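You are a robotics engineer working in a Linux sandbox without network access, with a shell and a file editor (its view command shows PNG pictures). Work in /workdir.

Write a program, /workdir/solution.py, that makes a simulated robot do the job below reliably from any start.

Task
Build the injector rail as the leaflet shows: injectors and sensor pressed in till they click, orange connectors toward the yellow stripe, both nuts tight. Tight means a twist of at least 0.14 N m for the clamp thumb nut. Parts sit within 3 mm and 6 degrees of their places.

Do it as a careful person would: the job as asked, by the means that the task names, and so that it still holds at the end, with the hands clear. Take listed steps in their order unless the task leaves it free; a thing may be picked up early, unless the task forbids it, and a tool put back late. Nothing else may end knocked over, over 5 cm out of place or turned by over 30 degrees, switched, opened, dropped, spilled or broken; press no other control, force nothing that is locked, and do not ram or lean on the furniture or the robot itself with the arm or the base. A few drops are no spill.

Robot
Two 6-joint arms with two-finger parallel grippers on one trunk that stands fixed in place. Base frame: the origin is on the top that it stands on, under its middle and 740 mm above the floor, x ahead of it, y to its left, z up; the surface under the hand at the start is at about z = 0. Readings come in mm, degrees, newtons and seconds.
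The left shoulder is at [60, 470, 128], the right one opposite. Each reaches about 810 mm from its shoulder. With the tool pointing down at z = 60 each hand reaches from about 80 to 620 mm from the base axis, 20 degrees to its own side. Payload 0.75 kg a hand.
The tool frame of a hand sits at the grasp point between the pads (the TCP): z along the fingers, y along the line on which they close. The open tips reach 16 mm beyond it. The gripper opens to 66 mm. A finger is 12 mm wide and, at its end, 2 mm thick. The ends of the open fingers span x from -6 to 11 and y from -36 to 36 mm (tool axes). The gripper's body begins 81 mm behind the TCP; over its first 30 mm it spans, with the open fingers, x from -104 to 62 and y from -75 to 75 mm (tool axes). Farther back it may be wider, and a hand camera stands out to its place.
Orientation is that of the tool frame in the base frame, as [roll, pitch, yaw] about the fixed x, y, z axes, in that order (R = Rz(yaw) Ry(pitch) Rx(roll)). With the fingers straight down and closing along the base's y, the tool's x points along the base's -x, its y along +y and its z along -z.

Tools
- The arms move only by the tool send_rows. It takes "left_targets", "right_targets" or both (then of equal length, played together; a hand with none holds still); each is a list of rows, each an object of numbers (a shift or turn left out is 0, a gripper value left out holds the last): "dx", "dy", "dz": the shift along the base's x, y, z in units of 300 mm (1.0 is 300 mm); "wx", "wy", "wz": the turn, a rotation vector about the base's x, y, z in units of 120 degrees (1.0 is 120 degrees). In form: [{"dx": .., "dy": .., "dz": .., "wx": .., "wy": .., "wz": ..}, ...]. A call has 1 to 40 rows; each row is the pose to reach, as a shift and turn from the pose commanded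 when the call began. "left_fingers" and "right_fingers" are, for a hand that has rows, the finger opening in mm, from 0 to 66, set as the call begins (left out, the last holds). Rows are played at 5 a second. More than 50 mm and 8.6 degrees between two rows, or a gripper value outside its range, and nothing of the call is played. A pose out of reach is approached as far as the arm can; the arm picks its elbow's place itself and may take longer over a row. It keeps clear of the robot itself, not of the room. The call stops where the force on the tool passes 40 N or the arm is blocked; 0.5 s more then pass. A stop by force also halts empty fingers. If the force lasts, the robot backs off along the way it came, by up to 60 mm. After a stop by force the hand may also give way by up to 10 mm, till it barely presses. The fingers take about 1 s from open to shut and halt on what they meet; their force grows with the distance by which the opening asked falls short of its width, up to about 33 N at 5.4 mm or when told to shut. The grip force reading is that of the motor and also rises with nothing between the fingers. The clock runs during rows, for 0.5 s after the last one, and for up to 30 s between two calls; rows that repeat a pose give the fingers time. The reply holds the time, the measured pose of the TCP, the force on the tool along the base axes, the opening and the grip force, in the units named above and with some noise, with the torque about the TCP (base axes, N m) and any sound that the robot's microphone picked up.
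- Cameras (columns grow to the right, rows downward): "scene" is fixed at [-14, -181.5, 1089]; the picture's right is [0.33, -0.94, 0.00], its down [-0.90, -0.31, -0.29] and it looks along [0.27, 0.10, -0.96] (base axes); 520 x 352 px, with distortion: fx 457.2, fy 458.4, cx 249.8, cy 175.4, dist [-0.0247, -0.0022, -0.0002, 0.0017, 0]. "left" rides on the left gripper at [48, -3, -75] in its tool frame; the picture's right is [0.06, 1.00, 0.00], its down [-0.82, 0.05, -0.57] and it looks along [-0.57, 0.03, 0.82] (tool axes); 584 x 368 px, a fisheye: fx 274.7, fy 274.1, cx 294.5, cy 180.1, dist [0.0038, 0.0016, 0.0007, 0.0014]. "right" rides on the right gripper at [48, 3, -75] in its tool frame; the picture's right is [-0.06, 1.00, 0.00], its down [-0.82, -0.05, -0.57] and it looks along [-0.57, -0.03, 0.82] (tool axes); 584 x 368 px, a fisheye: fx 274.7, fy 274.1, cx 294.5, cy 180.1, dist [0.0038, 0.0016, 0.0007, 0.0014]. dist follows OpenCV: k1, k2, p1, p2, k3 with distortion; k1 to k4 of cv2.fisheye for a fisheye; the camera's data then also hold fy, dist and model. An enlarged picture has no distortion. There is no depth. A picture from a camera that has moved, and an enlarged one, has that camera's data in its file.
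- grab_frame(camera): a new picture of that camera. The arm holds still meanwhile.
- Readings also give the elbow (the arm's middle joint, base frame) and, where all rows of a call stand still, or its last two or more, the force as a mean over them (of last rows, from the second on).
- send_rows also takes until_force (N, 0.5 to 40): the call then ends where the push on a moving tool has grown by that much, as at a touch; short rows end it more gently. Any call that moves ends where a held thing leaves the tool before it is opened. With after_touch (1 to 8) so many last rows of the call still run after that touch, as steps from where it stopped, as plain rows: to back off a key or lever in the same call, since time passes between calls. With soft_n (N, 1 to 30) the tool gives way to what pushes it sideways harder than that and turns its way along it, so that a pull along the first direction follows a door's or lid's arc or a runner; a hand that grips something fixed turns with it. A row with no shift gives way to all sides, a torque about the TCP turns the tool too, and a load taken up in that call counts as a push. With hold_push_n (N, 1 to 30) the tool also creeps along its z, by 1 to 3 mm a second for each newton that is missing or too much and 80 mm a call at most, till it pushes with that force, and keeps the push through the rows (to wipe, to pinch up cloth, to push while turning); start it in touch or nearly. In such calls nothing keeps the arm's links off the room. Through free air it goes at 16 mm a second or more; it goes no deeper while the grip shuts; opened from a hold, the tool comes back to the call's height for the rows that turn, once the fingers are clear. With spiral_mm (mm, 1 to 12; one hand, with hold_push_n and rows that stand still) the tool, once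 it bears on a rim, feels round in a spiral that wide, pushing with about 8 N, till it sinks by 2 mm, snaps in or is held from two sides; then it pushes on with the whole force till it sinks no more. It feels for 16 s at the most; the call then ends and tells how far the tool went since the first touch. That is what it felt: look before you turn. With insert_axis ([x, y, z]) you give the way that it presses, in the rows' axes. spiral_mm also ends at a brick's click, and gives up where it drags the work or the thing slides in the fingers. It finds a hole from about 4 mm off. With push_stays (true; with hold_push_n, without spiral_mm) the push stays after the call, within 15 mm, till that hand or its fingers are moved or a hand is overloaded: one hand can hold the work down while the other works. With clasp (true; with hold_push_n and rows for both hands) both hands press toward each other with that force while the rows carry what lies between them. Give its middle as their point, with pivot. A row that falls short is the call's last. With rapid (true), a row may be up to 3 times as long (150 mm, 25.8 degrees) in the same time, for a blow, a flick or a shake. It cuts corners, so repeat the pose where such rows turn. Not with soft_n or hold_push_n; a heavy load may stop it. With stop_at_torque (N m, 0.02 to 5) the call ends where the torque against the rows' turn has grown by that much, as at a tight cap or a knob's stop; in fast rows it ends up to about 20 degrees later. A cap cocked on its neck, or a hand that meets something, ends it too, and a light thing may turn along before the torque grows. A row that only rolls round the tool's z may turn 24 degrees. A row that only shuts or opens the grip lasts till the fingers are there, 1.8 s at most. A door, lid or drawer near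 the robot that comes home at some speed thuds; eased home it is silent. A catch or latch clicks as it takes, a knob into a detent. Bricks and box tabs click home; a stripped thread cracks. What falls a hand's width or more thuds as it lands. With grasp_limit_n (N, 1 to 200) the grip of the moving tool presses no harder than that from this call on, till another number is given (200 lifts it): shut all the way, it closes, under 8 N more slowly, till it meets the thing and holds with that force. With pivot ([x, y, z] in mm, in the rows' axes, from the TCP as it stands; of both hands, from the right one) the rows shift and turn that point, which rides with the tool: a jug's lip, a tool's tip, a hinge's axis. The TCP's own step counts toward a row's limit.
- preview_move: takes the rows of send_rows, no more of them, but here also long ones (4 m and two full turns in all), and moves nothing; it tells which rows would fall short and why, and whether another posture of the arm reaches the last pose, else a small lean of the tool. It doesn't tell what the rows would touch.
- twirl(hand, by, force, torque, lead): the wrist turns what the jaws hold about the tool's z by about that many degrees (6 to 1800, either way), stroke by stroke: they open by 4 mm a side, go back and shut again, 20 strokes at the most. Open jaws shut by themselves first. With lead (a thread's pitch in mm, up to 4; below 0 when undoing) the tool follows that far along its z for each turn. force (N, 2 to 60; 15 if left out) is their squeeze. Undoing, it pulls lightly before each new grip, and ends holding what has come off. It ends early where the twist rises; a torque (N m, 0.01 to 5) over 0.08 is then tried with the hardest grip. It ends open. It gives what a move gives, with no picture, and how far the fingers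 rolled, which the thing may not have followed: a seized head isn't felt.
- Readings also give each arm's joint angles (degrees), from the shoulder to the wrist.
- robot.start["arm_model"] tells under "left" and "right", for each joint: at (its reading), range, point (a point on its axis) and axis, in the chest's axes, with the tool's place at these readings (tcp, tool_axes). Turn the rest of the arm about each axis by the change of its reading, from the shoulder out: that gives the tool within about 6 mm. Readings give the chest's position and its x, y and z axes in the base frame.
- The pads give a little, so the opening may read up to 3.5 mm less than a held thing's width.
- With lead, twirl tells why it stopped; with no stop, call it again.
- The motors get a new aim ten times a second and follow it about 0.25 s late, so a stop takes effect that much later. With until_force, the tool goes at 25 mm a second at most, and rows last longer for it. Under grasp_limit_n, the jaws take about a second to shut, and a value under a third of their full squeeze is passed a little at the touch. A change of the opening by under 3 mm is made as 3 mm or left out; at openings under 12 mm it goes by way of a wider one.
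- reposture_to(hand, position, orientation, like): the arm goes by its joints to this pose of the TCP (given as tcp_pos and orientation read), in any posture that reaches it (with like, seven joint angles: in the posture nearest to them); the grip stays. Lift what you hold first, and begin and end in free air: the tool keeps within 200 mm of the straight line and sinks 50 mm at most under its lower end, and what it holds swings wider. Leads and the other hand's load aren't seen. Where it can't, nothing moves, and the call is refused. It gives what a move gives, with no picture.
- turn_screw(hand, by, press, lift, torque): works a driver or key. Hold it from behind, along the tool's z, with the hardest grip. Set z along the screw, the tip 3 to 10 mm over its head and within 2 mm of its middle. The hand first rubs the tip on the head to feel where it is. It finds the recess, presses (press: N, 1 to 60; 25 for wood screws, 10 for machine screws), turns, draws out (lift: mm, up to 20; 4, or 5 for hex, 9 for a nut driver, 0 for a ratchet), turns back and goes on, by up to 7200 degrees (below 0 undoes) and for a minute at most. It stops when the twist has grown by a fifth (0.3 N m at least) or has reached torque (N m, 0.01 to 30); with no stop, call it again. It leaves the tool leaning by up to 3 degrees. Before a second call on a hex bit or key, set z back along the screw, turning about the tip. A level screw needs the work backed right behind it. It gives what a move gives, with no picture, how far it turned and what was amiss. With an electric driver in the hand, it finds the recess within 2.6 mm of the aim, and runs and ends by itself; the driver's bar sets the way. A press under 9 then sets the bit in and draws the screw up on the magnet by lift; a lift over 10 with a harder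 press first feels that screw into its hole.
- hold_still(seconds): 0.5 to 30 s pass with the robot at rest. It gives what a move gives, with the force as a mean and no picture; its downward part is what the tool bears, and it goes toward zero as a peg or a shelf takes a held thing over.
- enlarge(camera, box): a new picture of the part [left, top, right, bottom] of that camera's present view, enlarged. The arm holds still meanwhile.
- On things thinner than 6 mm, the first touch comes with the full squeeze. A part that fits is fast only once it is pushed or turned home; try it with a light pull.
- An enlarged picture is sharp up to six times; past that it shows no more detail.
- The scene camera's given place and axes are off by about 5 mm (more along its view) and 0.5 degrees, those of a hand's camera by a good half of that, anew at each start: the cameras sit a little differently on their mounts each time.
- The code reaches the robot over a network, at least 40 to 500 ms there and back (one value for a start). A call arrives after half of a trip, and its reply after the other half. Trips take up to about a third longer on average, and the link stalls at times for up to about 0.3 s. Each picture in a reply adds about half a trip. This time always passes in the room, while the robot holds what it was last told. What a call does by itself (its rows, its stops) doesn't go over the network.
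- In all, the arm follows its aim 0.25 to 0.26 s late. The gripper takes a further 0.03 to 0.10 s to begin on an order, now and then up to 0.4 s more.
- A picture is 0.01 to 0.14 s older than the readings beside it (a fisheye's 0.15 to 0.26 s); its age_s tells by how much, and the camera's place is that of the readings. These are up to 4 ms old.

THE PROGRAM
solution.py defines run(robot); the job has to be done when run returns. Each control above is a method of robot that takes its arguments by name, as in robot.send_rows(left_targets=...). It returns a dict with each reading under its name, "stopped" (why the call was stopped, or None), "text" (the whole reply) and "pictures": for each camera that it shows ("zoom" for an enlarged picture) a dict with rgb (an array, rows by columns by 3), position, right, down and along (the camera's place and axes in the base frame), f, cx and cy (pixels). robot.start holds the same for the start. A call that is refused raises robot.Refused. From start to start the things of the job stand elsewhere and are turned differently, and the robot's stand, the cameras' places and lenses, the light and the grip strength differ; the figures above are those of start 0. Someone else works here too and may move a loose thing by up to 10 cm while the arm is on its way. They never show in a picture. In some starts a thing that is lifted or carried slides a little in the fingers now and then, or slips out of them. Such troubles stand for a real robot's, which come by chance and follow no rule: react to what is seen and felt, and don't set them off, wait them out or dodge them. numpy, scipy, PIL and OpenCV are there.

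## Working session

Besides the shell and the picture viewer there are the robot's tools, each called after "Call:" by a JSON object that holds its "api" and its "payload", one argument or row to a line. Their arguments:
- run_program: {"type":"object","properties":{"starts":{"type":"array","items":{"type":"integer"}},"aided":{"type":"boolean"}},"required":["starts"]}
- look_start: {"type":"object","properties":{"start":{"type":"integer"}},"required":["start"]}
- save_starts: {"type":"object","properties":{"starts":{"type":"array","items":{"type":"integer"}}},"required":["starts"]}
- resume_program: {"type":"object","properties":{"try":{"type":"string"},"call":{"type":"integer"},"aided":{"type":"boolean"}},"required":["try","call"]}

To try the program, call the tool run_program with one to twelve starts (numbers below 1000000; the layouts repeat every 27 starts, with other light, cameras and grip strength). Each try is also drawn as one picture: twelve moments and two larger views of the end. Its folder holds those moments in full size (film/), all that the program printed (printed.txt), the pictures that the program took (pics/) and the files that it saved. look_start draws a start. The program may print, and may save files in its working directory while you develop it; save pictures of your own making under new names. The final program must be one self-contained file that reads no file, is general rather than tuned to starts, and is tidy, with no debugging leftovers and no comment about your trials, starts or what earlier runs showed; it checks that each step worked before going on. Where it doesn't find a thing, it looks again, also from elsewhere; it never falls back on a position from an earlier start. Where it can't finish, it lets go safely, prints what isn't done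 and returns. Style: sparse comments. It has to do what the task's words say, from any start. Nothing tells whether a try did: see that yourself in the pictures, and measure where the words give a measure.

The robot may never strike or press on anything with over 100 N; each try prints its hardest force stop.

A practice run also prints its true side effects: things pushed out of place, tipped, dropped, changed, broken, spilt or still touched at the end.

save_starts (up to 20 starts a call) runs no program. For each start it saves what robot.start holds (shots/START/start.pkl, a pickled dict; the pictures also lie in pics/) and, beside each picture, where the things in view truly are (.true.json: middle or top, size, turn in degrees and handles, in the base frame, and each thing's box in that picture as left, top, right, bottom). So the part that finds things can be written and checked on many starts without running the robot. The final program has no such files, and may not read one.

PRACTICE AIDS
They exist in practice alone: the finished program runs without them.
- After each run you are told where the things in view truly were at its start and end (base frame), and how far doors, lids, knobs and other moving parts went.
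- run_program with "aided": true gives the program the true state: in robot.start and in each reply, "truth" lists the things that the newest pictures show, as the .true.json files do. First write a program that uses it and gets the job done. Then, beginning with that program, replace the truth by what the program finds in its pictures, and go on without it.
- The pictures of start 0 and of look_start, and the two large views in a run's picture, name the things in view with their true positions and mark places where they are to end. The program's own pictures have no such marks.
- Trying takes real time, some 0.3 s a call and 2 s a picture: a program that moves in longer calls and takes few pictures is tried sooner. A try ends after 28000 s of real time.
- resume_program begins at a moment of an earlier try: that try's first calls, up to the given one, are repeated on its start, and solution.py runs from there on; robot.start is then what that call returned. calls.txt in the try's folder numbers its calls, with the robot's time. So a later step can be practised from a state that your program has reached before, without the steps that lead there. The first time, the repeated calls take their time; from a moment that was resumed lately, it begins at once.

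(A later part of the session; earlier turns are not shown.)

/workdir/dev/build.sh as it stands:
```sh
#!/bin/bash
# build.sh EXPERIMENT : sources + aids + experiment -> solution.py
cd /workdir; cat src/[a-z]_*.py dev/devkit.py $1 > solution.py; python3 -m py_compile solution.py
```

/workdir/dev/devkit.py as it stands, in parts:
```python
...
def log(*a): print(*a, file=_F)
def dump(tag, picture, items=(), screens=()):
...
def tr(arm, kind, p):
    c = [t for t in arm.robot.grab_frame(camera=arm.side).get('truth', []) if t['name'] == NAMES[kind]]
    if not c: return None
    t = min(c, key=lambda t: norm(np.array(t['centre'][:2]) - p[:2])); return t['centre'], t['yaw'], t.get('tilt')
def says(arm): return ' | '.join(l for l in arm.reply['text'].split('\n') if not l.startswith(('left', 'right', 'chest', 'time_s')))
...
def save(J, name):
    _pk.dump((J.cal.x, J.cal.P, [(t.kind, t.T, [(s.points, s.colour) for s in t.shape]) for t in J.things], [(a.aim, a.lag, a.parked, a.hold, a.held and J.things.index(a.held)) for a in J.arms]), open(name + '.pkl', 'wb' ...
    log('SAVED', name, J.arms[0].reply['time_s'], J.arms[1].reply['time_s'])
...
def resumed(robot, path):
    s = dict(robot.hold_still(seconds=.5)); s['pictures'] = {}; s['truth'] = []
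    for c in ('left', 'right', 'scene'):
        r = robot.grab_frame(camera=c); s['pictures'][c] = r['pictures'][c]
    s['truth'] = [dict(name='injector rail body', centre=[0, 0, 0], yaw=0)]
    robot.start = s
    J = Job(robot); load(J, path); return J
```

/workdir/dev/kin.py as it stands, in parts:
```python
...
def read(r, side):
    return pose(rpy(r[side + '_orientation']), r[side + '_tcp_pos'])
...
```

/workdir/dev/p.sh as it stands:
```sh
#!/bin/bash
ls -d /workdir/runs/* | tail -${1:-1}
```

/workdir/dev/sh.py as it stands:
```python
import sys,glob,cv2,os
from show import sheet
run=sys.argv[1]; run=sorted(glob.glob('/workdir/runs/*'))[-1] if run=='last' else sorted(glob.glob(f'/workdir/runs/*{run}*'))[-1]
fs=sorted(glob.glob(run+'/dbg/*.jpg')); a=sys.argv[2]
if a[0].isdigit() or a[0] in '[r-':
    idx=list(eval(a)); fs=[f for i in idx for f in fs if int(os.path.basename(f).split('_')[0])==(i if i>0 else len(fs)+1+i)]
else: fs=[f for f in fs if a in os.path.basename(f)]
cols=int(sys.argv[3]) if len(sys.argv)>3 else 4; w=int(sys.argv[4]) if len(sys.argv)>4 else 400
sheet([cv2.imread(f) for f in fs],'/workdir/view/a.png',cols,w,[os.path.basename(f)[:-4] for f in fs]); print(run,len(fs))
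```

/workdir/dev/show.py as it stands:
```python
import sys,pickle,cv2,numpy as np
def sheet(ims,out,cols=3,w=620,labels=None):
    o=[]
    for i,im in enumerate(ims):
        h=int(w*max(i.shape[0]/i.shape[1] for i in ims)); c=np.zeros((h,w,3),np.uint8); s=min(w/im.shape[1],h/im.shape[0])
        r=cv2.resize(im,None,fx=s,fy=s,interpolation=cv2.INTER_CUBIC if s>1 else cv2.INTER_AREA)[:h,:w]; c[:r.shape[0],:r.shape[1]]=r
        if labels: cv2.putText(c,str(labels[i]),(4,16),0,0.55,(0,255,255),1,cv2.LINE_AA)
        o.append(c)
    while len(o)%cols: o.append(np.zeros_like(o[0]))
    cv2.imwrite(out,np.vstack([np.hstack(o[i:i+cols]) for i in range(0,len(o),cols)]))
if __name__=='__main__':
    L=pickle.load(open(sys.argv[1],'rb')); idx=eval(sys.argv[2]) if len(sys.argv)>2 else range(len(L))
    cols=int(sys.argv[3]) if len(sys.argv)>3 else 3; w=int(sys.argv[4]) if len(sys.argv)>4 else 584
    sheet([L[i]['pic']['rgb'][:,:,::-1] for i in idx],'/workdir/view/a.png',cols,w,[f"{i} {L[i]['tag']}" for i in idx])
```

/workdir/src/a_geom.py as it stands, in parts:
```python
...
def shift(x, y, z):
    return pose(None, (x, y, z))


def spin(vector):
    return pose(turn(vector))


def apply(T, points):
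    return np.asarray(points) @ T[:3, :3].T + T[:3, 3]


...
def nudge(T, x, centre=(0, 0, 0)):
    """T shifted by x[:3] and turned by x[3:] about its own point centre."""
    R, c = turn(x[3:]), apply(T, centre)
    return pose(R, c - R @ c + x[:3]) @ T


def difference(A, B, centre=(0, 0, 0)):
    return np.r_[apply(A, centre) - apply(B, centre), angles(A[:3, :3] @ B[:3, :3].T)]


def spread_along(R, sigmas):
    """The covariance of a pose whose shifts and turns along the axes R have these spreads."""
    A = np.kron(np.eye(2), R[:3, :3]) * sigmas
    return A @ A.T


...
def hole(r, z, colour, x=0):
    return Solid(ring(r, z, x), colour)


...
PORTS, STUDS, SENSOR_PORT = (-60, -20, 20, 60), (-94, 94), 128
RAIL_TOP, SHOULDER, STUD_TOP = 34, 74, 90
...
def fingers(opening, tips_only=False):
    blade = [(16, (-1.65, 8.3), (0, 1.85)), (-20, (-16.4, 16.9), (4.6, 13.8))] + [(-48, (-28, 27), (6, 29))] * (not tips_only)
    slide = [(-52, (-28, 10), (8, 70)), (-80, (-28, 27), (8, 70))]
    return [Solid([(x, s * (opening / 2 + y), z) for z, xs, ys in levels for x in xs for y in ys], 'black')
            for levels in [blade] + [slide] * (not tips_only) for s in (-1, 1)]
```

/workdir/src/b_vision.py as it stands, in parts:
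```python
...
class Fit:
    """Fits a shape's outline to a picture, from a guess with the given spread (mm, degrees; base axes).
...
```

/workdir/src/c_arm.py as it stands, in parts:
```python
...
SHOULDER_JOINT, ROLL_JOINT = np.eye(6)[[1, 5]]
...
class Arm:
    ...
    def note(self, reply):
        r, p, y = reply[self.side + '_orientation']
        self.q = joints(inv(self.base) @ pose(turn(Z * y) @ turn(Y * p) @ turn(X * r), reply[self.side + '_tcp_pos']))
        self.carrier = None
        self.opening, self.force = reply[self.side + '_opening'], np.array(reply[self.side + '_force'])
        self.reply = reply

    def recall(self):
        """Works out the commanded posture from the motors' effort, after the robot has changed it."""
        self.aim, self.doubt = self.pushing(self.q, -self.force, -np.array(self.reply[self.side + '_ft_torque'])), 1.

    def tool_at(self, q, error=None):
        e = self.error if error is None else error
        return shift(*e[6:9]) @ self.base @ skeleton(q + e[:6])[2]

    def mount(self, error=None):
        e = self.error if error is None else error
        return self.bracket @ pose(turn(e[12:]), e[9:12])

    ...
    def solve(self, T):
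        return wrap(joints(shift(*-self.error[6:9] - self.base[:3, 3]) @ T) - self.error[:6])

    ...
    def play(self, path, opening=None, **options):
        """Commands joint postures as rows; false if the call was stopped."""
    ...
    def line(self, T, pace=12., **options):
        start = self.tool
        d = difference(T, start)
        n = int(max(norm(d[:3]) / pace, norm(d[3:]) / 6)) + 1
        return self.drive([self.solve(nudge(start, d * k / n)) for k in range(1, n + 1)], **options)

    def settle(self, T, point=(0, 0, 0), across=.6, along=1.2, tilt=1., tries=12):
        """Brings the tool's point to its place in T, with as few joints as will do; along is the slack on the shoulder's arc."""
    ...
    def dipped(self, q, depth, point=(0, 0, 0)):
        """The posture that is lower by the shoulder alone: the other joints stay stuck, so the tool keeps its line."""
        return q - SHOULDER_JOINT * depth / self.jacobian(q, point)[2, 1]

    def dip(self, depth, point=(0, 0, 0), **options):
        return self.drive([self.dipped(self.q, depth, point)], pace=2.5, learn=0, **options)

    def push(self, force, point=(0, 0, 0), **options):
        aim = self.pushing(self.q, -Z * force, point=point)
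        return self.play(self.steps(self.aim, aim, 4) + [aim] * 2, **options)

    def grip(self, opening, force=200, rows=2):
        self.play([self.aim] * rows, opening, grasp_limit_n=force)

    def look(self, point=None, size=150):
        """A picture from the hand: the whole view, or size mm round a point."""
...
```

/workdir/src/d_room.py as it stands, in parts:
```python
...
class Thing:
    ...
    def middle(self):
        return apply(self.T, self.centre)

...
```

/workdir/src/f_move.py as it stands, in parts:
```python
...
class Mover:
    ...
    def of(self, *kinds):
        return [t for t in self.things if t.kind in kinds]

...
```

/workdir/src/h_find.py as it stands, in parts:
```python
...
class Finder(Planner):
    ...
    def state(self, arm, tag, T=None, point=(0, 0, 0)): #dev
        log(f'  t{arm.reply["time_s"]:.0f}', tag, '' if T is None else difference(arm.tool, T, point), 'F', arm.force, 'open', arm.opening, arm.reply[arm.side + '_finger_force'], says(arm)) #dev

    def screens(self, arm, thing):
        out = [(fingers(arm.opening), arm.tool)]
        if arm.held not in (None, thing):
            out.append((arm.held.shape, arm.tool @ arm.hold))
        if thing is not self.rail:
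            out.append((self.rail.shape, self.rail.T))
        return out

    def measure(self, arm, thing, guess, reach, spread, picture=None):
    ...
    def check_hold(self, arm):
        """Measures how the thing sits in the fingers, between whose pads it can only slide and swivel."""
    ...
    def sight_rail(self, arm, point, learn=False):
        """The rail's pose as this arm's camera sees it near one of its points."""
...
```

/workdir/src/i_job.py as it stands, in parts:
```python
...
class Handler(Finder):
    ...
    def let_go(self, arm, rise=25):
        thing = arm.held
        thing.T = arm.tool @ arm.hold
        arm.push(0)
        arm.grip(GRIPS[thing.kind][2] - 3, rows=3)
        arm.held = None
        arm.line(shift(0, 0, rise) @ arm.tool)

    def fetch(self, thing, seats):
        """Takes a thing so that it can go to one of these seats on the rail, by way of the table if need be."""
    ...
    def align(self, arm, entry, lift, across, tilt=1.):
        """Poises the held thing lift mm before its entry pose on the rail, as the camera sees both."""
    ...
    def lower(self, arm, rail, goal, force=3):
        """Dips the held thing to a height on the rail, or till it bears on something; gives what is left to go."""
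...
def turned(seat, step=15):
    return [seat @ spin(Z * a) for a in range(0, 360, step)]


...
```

View /workdir/view/a.png

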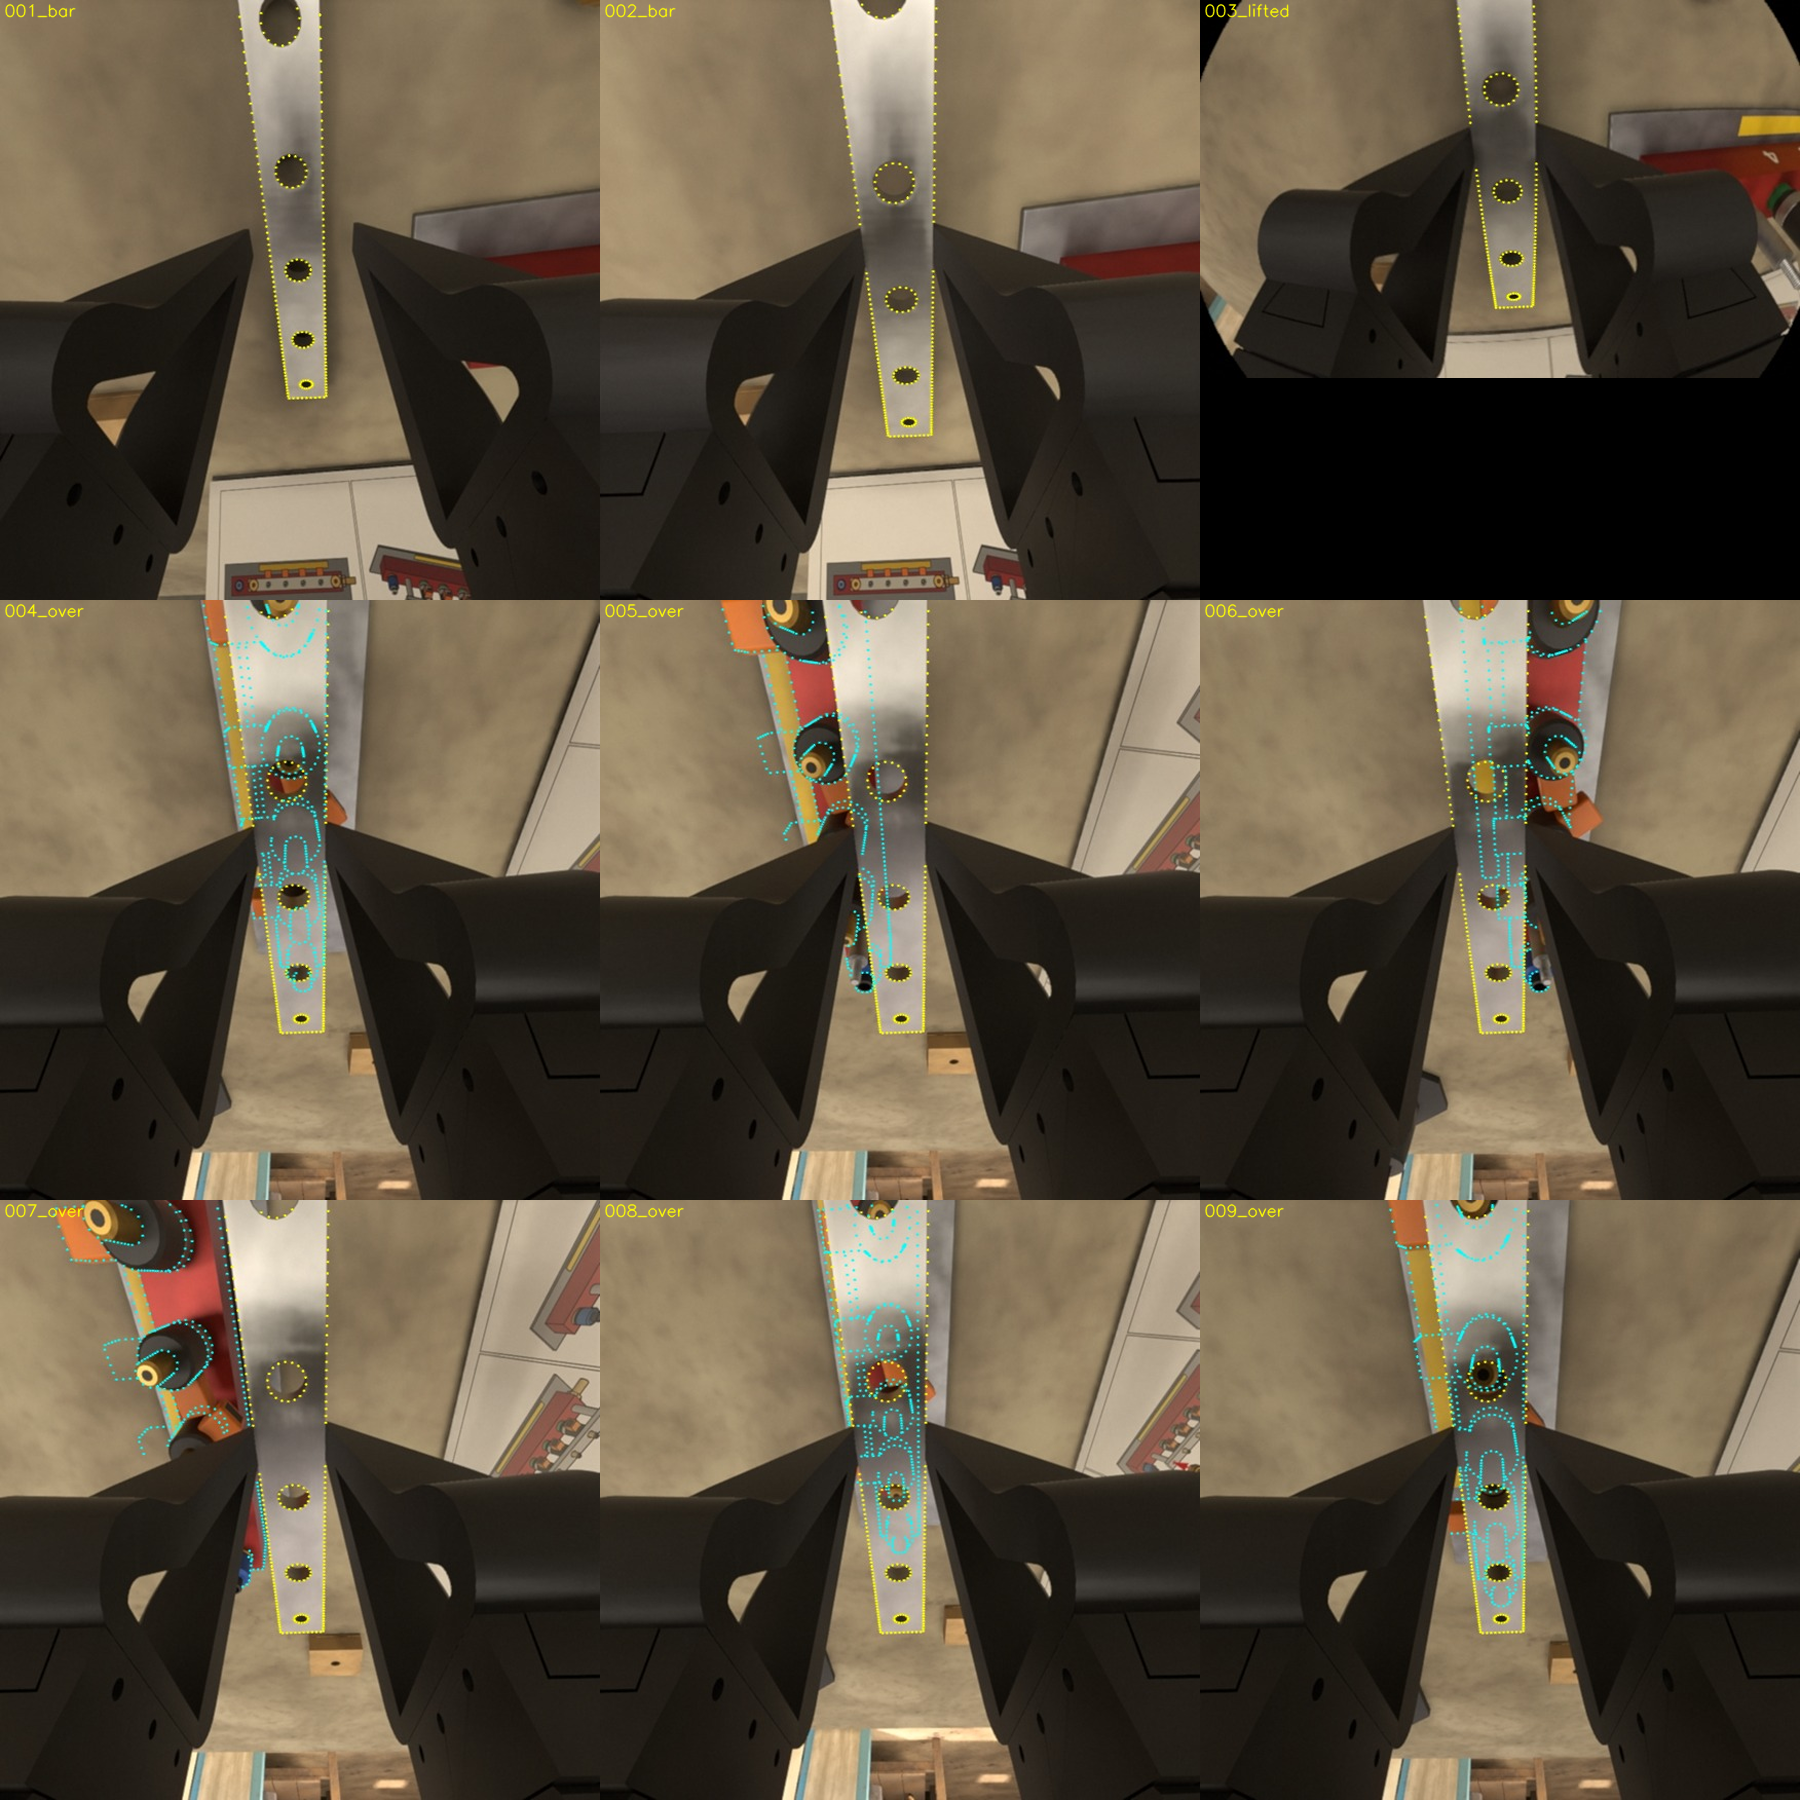

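```bash
cd /workdir; tail -3 runs/034_start15/calls.txt; head -3 runs/034_start15/calls.txt; cat > dev/x4.py <<'EOF'
def side_views(J, arm, seat, offs=(32, -32)):
    H, b = np.diag(1 / np.array((3, 3, 2, .4, .4, 1)) ** 2), np.zeros(6); c = (0, 0, STUD_TOP)
    for y in offs:
        arm.line(J.rail.T @ shift(0, y, 10) @ seat @ inv(arm.hold))
        p = arm.look(apply(arm.tool, (-5, 0, 25)), 400)
        T = J.rail.T
        for reach in (3, 1.2):
            f = Fit(J.rail.shape, T, p, J.screens(arm, J.rail), reach, (2, 2, 1.5, .4, .4, .6), c); T = f.T
        d = difference(f.T, J.rail.T, c)
        log(f'#{dump("side", p, [(J.rail.shape, f.T)], J.screens(arm, J.rail))}', f.score, f.count, d, f.by_colour, np.sqrt(np.diag(inv(f.info + np.diag(1 / np.array((3, 3, 2, .4, .4, 1)) ** 2)))))
        H, b = H + f.info, b + f.info @ d
    x = np.linalg.solve(H, b); log('joint', x, np.sqrt(np.diag(inv(H))))
    return nudge(J.rail.T, x, c)
def run(robot):
    J = resumed(robot, '/workdir/runs/034_start15/bar.pkl')
    bar = J.of('bar')[0]; arm = J.arms[1]
    J.rail.shape += [hole(1.7, 90.3, 'lit', x) for x in PORTS]
    seat = shift(0, 0, STUD_TOP) @ spin(Z * 180 * ((inv(J.rail.T) @ arm.tool @ arm.hold)[0, 0] < 0))
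    J.check_hold(arm)
    p = arm.look(apply(arm.tool, (-20, 0, 15)), 400)
    f = Fit(bar.shape, arm.tool @ arm.hold, p, [(fingers(arm.opening), arm.tool)], 2, spread_along(arm.tool, (1, .5, .5, .2, 1, .5)), (0, 0, 4))
    log('free hold', f.score, difference(inv(arm.tool) @ f.T, arm.hold, (0, 0, 4))); dump('hold', p, [(bar.shape, f.T)])
    arm.hold = inv(arm.tool) @ f.T
    rail = side_views(J, arm, seat)
    tip = arm.hold[:3, 3]
    for off in [(0, 0, 0), (1, 0, 0), (-1, 0, 0), (0, 1, 0), (0, -1, 0), (0, 0, .6), (0, 0, -.6)]:
        entry = rail @ shift(off[0], off[1], 0) @ spin(Z * off[2]) @ seat @ inv(arm.hold)
        T = arm.tool_at(arm.dipped(arm.solve(entry), -3, tip))
        arm.line(T, 5); ok = arm.settle(T, tip, .3, 1, .25)
        J.state(arm, 'poised %s %s' % (off, ok), T, tip)
        left = J.lower(arm, rail, STUD_TOP - 7)
        J.state(arm, 'left %.1f' % left, entry, tip); log(tr(arm, 'bar', rail[:3, 3]), arm.reply['right_ft_torque'])
        dump('down', arm.look(apply(arm.tool, (-20, 0, 15)), 400))
        arm.line(shift(0, 0, 12) @ arm.tool, 4)
        p = arm.look(apply(arm.tool, (-20, 0, 15)), 400)
        f = Fit(bar.shape, arm.tool @ arm.hold, p, [(fingers(arm.opening), arm.tool)], 2, spread_along(arm.tool, (1, .5, .5, .2, 1, .5)), (0, 0, 4))
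        log('free hold', f.score, difference(inv(arm.tool) @ f.T, arm.hold, (0, 0, 4)))
        arm.hold = inv(arm.tool) @ f.T
EOF
dev/build.sh dev/x4.py
```

```text
497 837.0 s send_rows
498 837.1 s enlarge
499 838.7 s send_rows
1 4.0 s send_rows
2 7.4 s send_rows
3 7.5 s enlarge
```

Call:
{"api": "resume_program", "payload": {
  "try": "034_start15",
  "call": 499,
  "aided": true
}}

```text
start 15: the program ran to its end; ended at 948 s after 91 calls; force stops 0; side effects: ir bar is still touched; picture: runs/035_start15/film.png
truly, at the start (base frame, mm): injector rail body middle [280.0, -42.0, 45.0], turned -90.0 degrees; injector seal middle [89.0, 207.0, 6.0], turned 158.0 degrees; injector seal middle [400.0, 319.0, 6.0], turned 29.0 degrees; injector seal middle [194.0, 39.0, 6.0], turned 57.0 degrees; injector seal middle [379.0, 84.0, 6.0], turned -118.0 degrees; clamp bar middle [236.0, -240.0, 4.0], turned -5.0 degrees; gas injector middle [221.0, 241.0, 10.0], turned 170.0 degrees; gas injector middle [375.0, -25.0, 10.0], turned -164.0 degrees; gas injector middle [476.0, 249.0, 10.0], turned -163.0 degrees; gas injector middle [177.0, -76.0, 10.0], turned -24.0 degrees; clamp thumb nut middle [466.0, -371.0, 8.0], turned 101.0 degrees; clamp thumb nut middle [174.0, -148.0, 8.0], turned -41.0 degrees; pressure sensor middle [87.0, -228.0, 11.0], turned 112.0 degrees; injector block middle [315.0, 250.0, 16.0], turned -90.0 degrees; leaflet middle [529.0, -125.0, 133.0], turned -88.0 degrees; sensor block middle [360.0, -360.0, 10.0], turned -90.0 degrees
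truly, at the end (base frame, mm): injector rail body middle [280.0, -42.0, 45.0], turned -90.0 degrees; injector seal middle [280.0, 30.0, 35.0], turned -90.0 degrees; clamp bar middle [280.0, -30.0, 99.0], turned -90.0 degrees; gas injector middle [286.0, -46.0, 54.0], turned 127.0 degrees; gas injector middle [282.0, -17.0, 53.0], turned 12.0 degrees; gas injector middle [273.0, -90.0, 53.0], turned -89.0 degrees; gas injector middle [273.0, 30.0, 53.0], turned -89.0 degrees; clamp thumb nut middle [466.0, -371.0, 8.0], turned 101.0 degrees; clamp thumb nut middle [174.0, -148.0, 8.0], turned -41.0 degrees; leaflet middle [529.0, -125.0, 133.0], turned -88.0 degrees; injector block middle [315.0, 250.0, 16.0], turned -90.0 degrees; sensor block middle [360.0, -360.0, 10.0], turned -90.0 degrees
```

```bash
cd /workdir; cat $(dev/p.sh)/out.txt; cd dev; python3 sh.py last "range(2,12)" 5 360
```

```text
  #1 hold 0.71 156 [-0.4   0.   -0.1   0.   -0.04 -0.  ] lit 0.8 steel 0.7
free hold 0.7377777777777778 [ 0.13  0.04  0.04 -0.   -0.28 -0.07]
#3 0.5645161290322581 140 [ 0.12 -0.45 -0.11 -0.07 -0.31 -0.09] {np.str_('orange'): np.float64(0.13953488372093023), np.str_('black'): np.float64(0.4959349593495935), np.str_('red'): np.float64(1.0), np.str_('blue'): np.float64(0.875), np.str_('brass'): np.float64(0.8181818181818182), np.str_('yellow'): np.float64(1.0)} [0.26 0.15 0.67 0.26 0.23 0.24]
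#4 0.5606060606060606 111 [-0.32 -0.24  0.2   0.04 -0.15  0.13] {np.str_('orange'): np.float64(0.22727272727272727), np.str_('black'): np.float64(0.5), np.str_('red'): np.float64(0.5555555555555556), np.str_('blue'): np.float64(1.0), np.str_('brass'): np.float64(0.7727272727272727)} [0.23 0.16 0.66 0.25 0.34 0.19]
joint [-0.07 -0.3  -0.6  -0.16 -0.26  0.05] [0.17 0.1  0.38 0.17 0.21 0.14]
  t849 poised (0, 0, 0) True [-0.18  0.09 -0.19  0.05  0.03  0.07] F [3.9 5.3 0.4] open 21.7 12.4 
  t852 lower 1.5  F [-2.  -5.7 -3.4] open 21.7 12.3 
  t854 lower -1.3  F [ 0.  -2.1  0.9] open 21.7 12.6 
  t854 left -1.3 [-0.78 -0.41 -8.34 -0.73  0.58  0.07] F [ 0.  -2.1  0.9] open 21.7 12.6 
([279.0, -30.0, 85.0], -90.0, 1) [-0.12, 0.13, 0.02]
free hold 0.9305555555555556 [ 0.07 -0.03  0.02 -0.   -0.35  0.05]
  t865 poised (1, 0, 0) True [-0.11 -0.27 -0.51 -0.    0.03  0.02] F [ 1.3  2.6 -1.7] open 21.7 12.4 
  t868 lower 2.1  F [ 2.2  4.5 -0.1] open 21.7 12.1 
  t870 lower -0.6  F [-2.9 -5.1  0.4] open 21.7 12.3 
  t870 left -0.6 [-0.95 -0.37 -7.65 -0.49  0.38  0.03] F [-2.9 -5.1  0.4] open 21.7 12.3 
([279.0, -31.0, 86.0], -90.0, 1) [0.01, 0.02, -0.01]
free hold 0.8663594470046083 [ 0.01 -0.    0.03 -0.    0.16  0.01]
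  t881 poised (-1, 0, 0) True [-0.31 -0.11 -0.63 -0.04  0.03 -0.09] F [3.  6.7 1.1] open 21.7 12.8 
  t884 lower -1.6  F [-3.2 -5.1 -4.6] open 21.7 12.6 
  t884 left -1.6 [-0.25 -1.14 -8.59 -0.93  0.38 -0.09] F [-3.2 -5.1 -4.6] open 21.7 12.6 
([280.0, -30.0, 85.0], -90.0, 1) [0.19, -0.06, 0.0]
free hold 0.7375565610859729 [-0.03  0.04 -0.03 -0.   -0.26 -0.02]
  t896 poised (0, 1, 0) True [ 0.02 -0.2   0.31  0.2   0.03  0.03] F [ 0.2  1.6 -1.2] open 21.7 12.2 
  t899 lower -0.1  F [ 3.2  5.3 -0.3] open 21.7 12.2 
  t899 left -0.1 [-0.22 -0.24 -7.14 -0.39  0.37  0.03] F [ 3.2  5.3 -0.3] open 21.7 12.2 
([281.0, -30.0, 86.0], -90.0, 0) [-0.14, 0.11, -0.04]
free hold 0.7004608294930875 [-0.14 -0.03  0.09 -0.    0.15 -0.01]
  t904 poised (0, -1, 0) True [-0.2  -0.02 -0.21 -0.25  0.03  0.04] F [ 1.7  2.4 -0.4] open 21.7 12.8 
  t907 lower -0.3  F [ 0.7 -0.9 -1.6] open 21.7 12.9 
  t907 left -0.3 [-0.04 -0.83 -7.26 -1.04  0.38  0.04] F [ 0.7 -0.9 -1.6] open 21.7 12.9 
([279.0, -30.0, 86.0], -90.0, 1) [-0.03, 0.07, 0.0]
free hold 0.8240740740740741 [ 0.14 -0.01 -0.02  0.   -0.18 -0.05]
  t919 poised (0, 0, 0.6) True [-0.14  0.14 -0.37 -0.03  0.03  0.08] F [-0.9  0.8 -2.8] open 21.7 12.6 
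  t922 lower 0.6  F [-2.3 -3.8 -4.5] open 21.7 12.8 
  t922 left 0.6 [-0.28 -0.31 -6.41 -0.62  0.37  0.09] F [-2.3 -3.8 -4.5] open 21.7 12.8 
([280.0, -30.0, 87.0], -89.0, 1) [0.16, -0.09, -0.08]
free hold 0.7788018433179723 [-0.02  0.03 -0.1   0.   -0.69  0.15]
  t942 poised (0, 0, -0.6) False [-0.28  0.13  0.08  0.38  0.12 -0.06] F [ 0.5  1.6 -1.5] open 21.7 12.3 
  t945 lower 0.8  F [ 0.   0.7 -2.5] open 21.7 12.4 
  t945 left 0.8 [-0.   -1.08 -6.18 -0.41  0.38  0.05] F [ 0.   0.7 -2.5] open 21.7 12.4 
([280.0, -31.0, 87.0], -90.0, 1) [0.11, -0.14, 0.04]
free hold 0.7222222222222222 [ 0.02 -0.02  0.12  0.    0.71 -0.15]
/workdir/runs/035_start15 10
```

View /workdir/view/a.png

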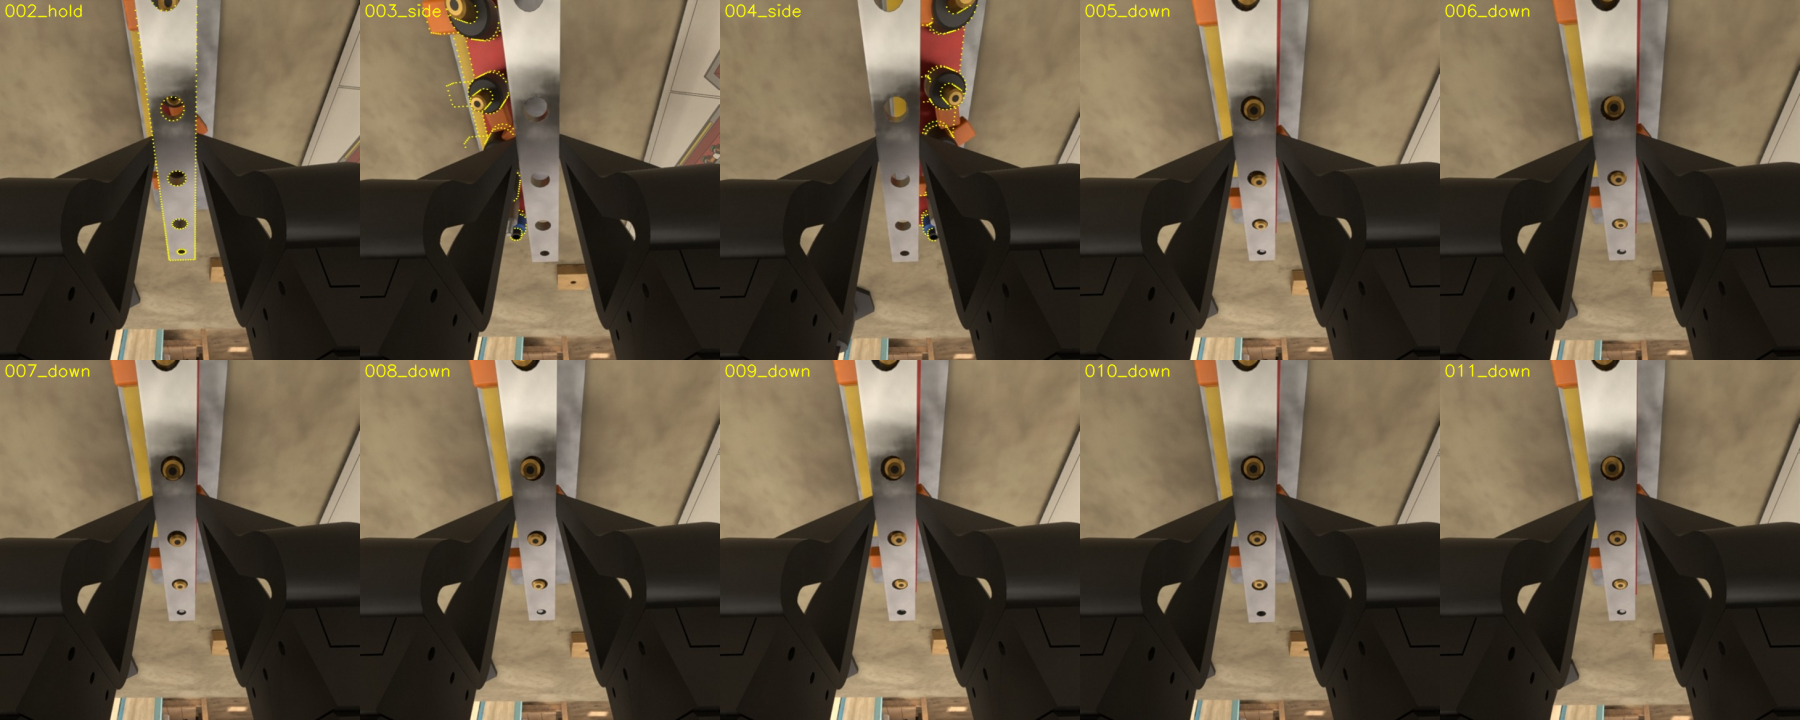

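```bash
cd /workdir; python3 - <<'EOF'
s=open('dev/x4.py').read()
s=s[:s.index("    for off in [")]
s+='''    entry = rail @ seat @ inv(arm.hold)
    T = arm.tool_at(arm.dipped(arm.solve(entry), -3, tip))
    arm.line(T, 5); ok = arm.settle(T, tip, .4, 1, .3)
    left = J.lower(arm, rail, STUD_TOP - 5)
    arm.line(shift(0, 0, SHOULDER + .5 - STUD_TOP) @ entry, 3, learn=0)
    J.state(arm, 'down', entry, tip); log(tr(arm, 'bar', rail[:3, 3]))
    J.let_go(arm, 40)
    log(tr(arm, 'bar', rail[:3, 3]))
    rail = J.sight_rail(arm, (0, 0, 70))
    seat = shift(0, 0, SHOULDER - STUD_TOP) @ seat
    f = J.measure(arm, bar, rail @ seat, 3, (1, 1, 5, 1, 3, .5))
    J.mount(bar, seat)
    nut = min(J.of('nut'), key=lambda t: t.middle[0])
    arm, seat = J.fetch(nut, turned(shift(94, 0, STUD_TOP)))
    rail = J.align(arm, seat, 3, .4)
    save(J, 'nut')
    left = J.lower(arm, rail, STUD_TOP - 5)
    log(left, tr(arm, 'nut', apply(rail, (94, 0, 0))))
    dump('nut', arm.look(apply(arm.tool, (0, 0, 15)), 80))
    for k in range(6):
        r = robot.twirl(hand=arm.side, by=360, force=15, lead=1., torque=.2); arm.note(r); arm.recall()
        J.state(arm, 'twirl', rail @ seat @ inv(arm.hold)); log(arm.q, r['stopped'], r[arm.side + '_ft_torque'], [k for k in r if not k.startswith(('left', 'right'))], tr(arm, 'nut', apply(rail, (94, 0, 0))))
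        dump('nut', arm.look(apply(arm.tool, (0, 0, 15)), 80))
'''
open('dev/x4.py','w').write(s)
EOF
dev/build.sh dev/x4.py
```

```text
(no output)
```

Call:
{"api": "resume_program", "payload": {
  "try": "034_start15",
  "call": 499,
  "aided": true
}}

```text
start 15: the program ran to its end; ended at 1204 s after 61 calls; force stops 0; side effects: none; picture: runs/036_start15/film.png
truly, at the start (base frame, mm): injector rail body middle [280.0, -42.0, 45.0], turned -90.0 degrees; injector seal middle [89.0, 207.0, 6.0], turned 158.0 degrees; injector seal middle [400.0, 319.0, 6.0], turned 29.0 degrees; injector seal middle [194.0, 39.0, 6.0], turned 57.0 degrees; injector seal middle [379.0, 84.0, 6.0], turned -118.0 degrees; clamp bar middle [236.0, -240.0, 4.0], turned -5.0 degrees; gas injector middle [221.0, 241.0, 10.0], turned 170.0 degrees; gas injector middle [375.0, -25.0, 10.0], turned -164.0 degrees; gas injector middle [476.0, 249.0, 10.0], turned -163.0 degrees; gas injector middle [177.0, -76.0, 10.0], turned -24.0 degrees; clamp thumb nut middle [466.0, -371.0, 8.0], turned 101.0 degrees; clamp thumb nut middle [174.0, -148.0, 8.0], turned -41.0 degrees; pressure sensor middle [87.0, -228.0, 11.0], turned 112.0 degrees; injector block middle [315.0, 250.0, 16.0], turned -90.0 degrees; leaflet middle [529.0, -125.0, 133.0], turned -88.0 degrees; sensor block middle [360.0, -360.0, 10.0], turned -90.0 degrees
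truly, at the end (base frame, mm): injector rail body middle [281.0, -44.0, 45.0], turned -92.0 degrees; injector seal middle [284.0, 29.0, 35.0], turned -92.0 degrees; clamp bar middle [282.0, -31.0, 79.0], turned -92.0 degrees; gas injector middle [287.0, -48.0, 54.0], turned 125.0 degrees; gas injector middle [283.0, -18.0, 53.0], turned 11.0 degrees; gas injector middle [273.0, -91.0, 53.0], turned -91.0 degrees; gas injector middle [276.0, 29.0, 53.0], turned -91.0 degrees; clamp thumb nut middle [466.0, -371.0, 8.0], turned 101.0 degrees; clamp thumb nut middle [279.0, -125.0, 91.0], turned 141.0 degrees; pressure sensor middle [278.0, -159.0, 43.0], turned -91.0 degrees; leaflet middle [529.0, -125.0, 133.0], turned -88.0 degrees; sensor block middle [360.0, -360.0, 10.0], turned -90.0 degrees; injector block middle [315.0, 250.0, 16.0], turned -90.0 degrees
```

```bash
cd /workdir; cat $(dev/p.sh)/out.txt | cut -c1-400; cd dev; python3 sh.py last "range(5,25)" 5 360
```

```text
  #1 hold 0.71 157 [-0.39  0.   -0.11  0.   -0.04 -0.  ] lit 0.8 steel 0.7
free hold 0.7297297297297297 [ 0.14  0.03  0.03 -0.   -0.29 -0.07]
#3 0.5756302521008403 137 [ 0.08 -0.49 -0.36 -0.14 -0.3   0.01] {np.str_('red'): np.float64(1.0), np.str_('brass'): np.float64(0.7555555555555555), np.str_('orange'): np.float64(0.22727272727272727), np.str_('yellow'): np.float64(1.0), np.str_('blue'): np.float64(1.0), np.str_('black'): np.float64(0.5)} [0.27 0.16 0.7  0.27 0.23 0.24]
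#4 0.5612244897959183 110 [ 0.16 -0.34  0.19 -0.   -0.11  0.16] {np.str_('red'): np.float64(0.4117647058823529), np.str_('brass'): np.float64(0.813953488372093), np.str_('orange'): np.float64(0.20833333333333334), np.str_('blue'): np.float64(1.0), np.str_('black'): np.float64(0.5196078431372549)} [0.25 0.16 0.68 0.25 0.36 0.2 ]
joint [ 0.19 -0.39 -0.22 -0.09 -0.23  0.11] [0.18 0.11 0.39 0.18 0.21 0.14]
  t852 lower 1.2  F [ 0.6  0.8 -0.7] open 21.7 12.5 
  t854 lower -1.4  F [-2.9 -6.1  0.2] open 21.7 13.0 
  t856 down [  0.58   0.63 -14.67   0.09  -0.06  -0.08] F [4.  7.6 4.6] open 21.7 11.9 
([281.0, -29.0, 79.0], -90.0, 0)
([281.0, -29.0, 79.0], -90.0, 0)
  #5 rail 0.42 243 [ 0.49 -0.6   0.73 -0.08 -0.33  0.19] red 0.7 brass 0.6 orange 0.4 yellow 1.0 blue 0.1 black 0.0
  #6 bar 0.96 152 [ 0.4   0.41  0.46  0.06  0.16 -0.2 ] lit 0.9 steel 1.0
plan nut direct right 0.0 [ 174. -148.    8.] [ 71.01  10.21 119.79   0.15  50.14 111.65] [ 0.  0. -1.] -> [ 283.5  -126.35   90.03] [ 57.47  13.21  95.65   0.15  71.28 147.56] [ 0.  0. -1.]
  #7 nut 0.86 145 [ 4.43 -2.21 -1.29  0.14  0.05 -0.  ] brass 0.8 lit 1.0
  t873 at [-0.03 -0.61  0.51  0.08 -0.05 -0.07] F [-0.9 -2.8 -2.6] open 32.7 0.0 
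  t876 gripped [-0.43 -0.2   0.71  0.16 -0.12 -0.17] F [-1.2 -1.5  0.1] open 21.3 8.9 
  #8 hold 0.81 161 [-0.04  0.   -0.15  0.   -0.01 -0.  ] brass 0.8 lit 1.0
  #9 hold 0.76 151 [ 0.11  0.   -0.22  0.   -0.   -0.  ] brass 0.7 lit 0.9
  #10 rail 0.71 127 [ 0.91 -0.65  0.45  0.01  0.09  0.09] red 0.6 brass 0.2 orange 0.7 lit 0.3 yellow 1.0 steel 1.0
  t884 align [-1.29 -0.05 10.22 -0.44  0.26 -0.1 ] F [-1.9 -2.7 -2.4] open 21.3 8.2 
  #11 rail 0.69 120 [ 0.03 -0.28  0.13  0.04  0.11 -0.18] red 0.5 brass 0.4 orange 0.7 lit 0.3 yellow 1.0 steel 0.8
  t886 align [ 0.35  0.03  0.44  0.12 -0.07  0.04] F [-1.4 -0.3 -1.3] open 21.3 9.0 
SAVED nut 839.8 885.7
  t888 lower 3.1  F [-0.9 -1.3  0.4] open 19.8 8.8 
  t890 lower 3.0  F [-2.8 -2.9  9.9] open 19.8 8.7 
3.0421624437806543 ([281.0, -124.0, 96.0], -114.0, 0)
  t953 twirl [ 0.11  1.11 -3.95 -0.71  1.01  0.04] F [0.1 0.2 2.1] open 65.4 0.0 fingers rolled: 138.0 | strokes: 3
[ 57.09  14.29  94.79   0.75  72.21 147.16] None [-0.04, 0.05, -0.02] ['stopped', 'text', 'time_s', 'chest position', 'chest axes', 'fingers rolled', 'strokes', 'truth', 'pictures'] ([281.0, -124.0, 96.0], 110.0, 0)
  t1017 twirl [-1.2  -1.97 -6.85 -2.26  1.26  3.71] F [-0.3 -1.8 -1.8] open 51.7 0.0 fingers rolled: 360.0 | strokes: 6
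[ 57.36  14.78  94.69   0.    73.25 143.99] None [0.19, -0.08, 0.0] ['stopped', 'text', 'time_s', 'chest position', 'chest axes', 'fingers rolled', 'strokes', 'truth', 'pictures'] ([279.0, -126.0, 95.0], 126.0, 0)
  t1074 twirl [-2.78 -0.55 -7.55 -1.9   1.96 38.71] F [ 1.2  2.2 -0.6] open 33.1 0.0 fingers rolled: 360.0 | strokes: 7
[ 57.68  14.98  94.54  -0.05  73.36 109.32] None [0.04, -0.11, 0.06] ['stopped', 'text', 'time_s', 'chest position', 'chest axes', 'fingers rolled', 'strokes', 'truth', 'pictures'] ([279.0, -126.0, 94.0], 135.0, 0)
  t1102 twirl [-2.77  1.14 -6.74 -2.35  0.64 -9.17] F [ 0.4 -0.8 -0.6] open 33.8 0.0 fingers rolled: 360.0 | strokes: 3
[ 57.92  14.94  94.43  -0.29  73.12 157.52] None [0.21, -0.07, 0.0] ['stopped', 'text', 'time_s', 'chest position', 'chest axes', 'fingers rolled', 'strokes', 'truth', 'pictures'] ([279.0, -126.0, 93.0], 149.0, 0)
  t1145 twirl [-2.17 -0.16 -7.64 -2.44  1.49 23.  ] F [-2.6 -4.2 -0.2] open 31.9 0.1 fingers rolled: 360.0 | strokes: 5
[ 57.8   15.15  94.31  -0.39  73.49 125.25] None [0.04, -0.08, 0.0] ['stopped', 'text', 'time_s', 'chest position', 'chest axes', 'fingers rolled', 'strokes', 'truth', 'pictures'] ([279.0, -125.0, 92.0], 148.0, 0)
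  t1204 twirl [ -2.16  -0.24 -11.04  -2.69   0.92  13.9 ] F [ 1.6  0.7 -0.2] open 33.8 0.0 fingers rolled: 360.0 | strokes: 7
[ 57.97  15.27  94.82  -0.77  72.73 134.65] None [0.2, -0.08, -0.01] ['stopped', 'text', 'time_s', 'chest position', 'chest axes', 'fingers rolled', 'strokes', 'truth', 'pictures'] ([279.0, -125.0, 91.0], 141.0, 0)
/workdir/runs/036_start15 14
```

View /workdir/view/a.png

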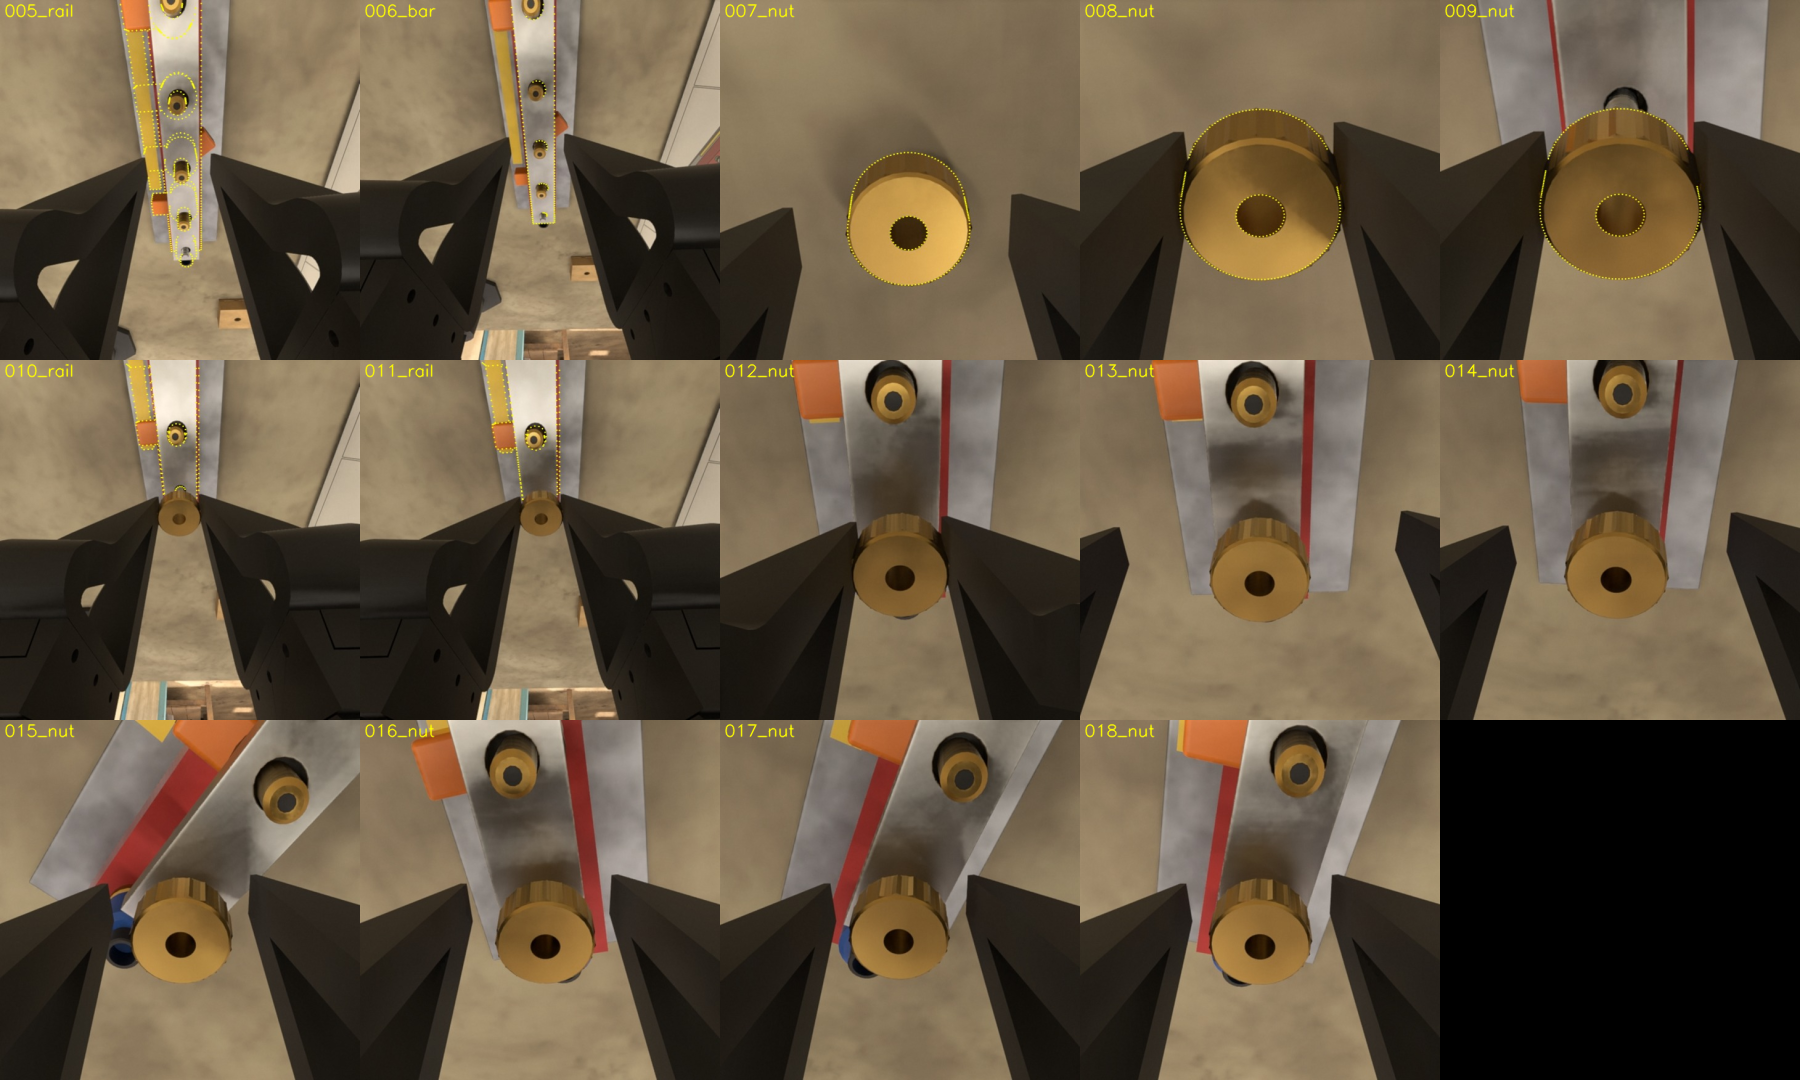

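```bash
cd /workdir; grep -n twirl runs/036_start15/calls.txt | head -2; sed -n '536,548p' runs/036_start15/calls.txt; cat > dev/x5.py <<'EOF'
def run(robot):
    J = resumed(robot, '/workdir/runs/036_start15/nut.pkl')
    arm = J.arms[1]; nut = arm.held; rail = J.rail.T; p = apply(rail, (94, 0, 0))
    log(arm.q, arm.hold)
    left = J.lower(arm, rail, STUD_TOP - 3)
    arm.push(2)
    T0 = arm.tool
    def st(tag):
        log(tag, 't%.0f' % arm.reply['time_s'], difference(arm.tool, T0)[:5], '%.1f %.1f' % (arm.q[5], arm.aim[5] - arm.q[5]), arm.force, arm.reply['right_ft_torque'], arm.opening, arm.reply['right_finger_force'], tr(arm, 'nut', p), tr(arm, 'rail', p), says(arm))
    def roll(to, pace=24, **k):
        n = int(abs(to - arm.aim[5]) / pace) + 1
        return arm.play([arm.aim + ROLL_JOINT * (to - arm.aim[5]) * i / n for i in range(1, n + 1)] + [arm.aim + ROLL_JOINT * (to - arm.aim[5])], **k)
    st('start')
    roll(165); st('fwd')
    for k in range(7):
        arm.grip(31, rows=3); roll(-135); st('back')
        if k: arm.dip(.83)
        arm.grip(0, 10, 5); st('grip')
        for to in range(-75, 166, 60):
            ok = roll(to, 20, stop_at_torque=.1); st('turn')
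            if not ok: break
        if not ok: break
    save(J, 'snug')
    arm.grip(0, 200, 4); st('hard')
    for k in range(40):
        roll(arm.aim[5] + 2); st('step')
        if arm.aim[5] > 165: break
EOF
dev/build.sh dev/x5.py
```

```text
543:543 953.4 s twirl
546:546 1016.6 s twirl
536 883.9 s enlarge
537 885.7 s send_rows
538 885.7 s enlarge
539 888.5 s send_rows
540 890.2 s send_rows
541 890.3 s grab_frame
542 890.4 s enlarge
543 953.4 s twirl
544 953.5 s grab_frame
545 953.5 s enlarge
546 1016.6 s twirl
547 1016.7 s grab_frame
548 1016.8 s enlarge
```

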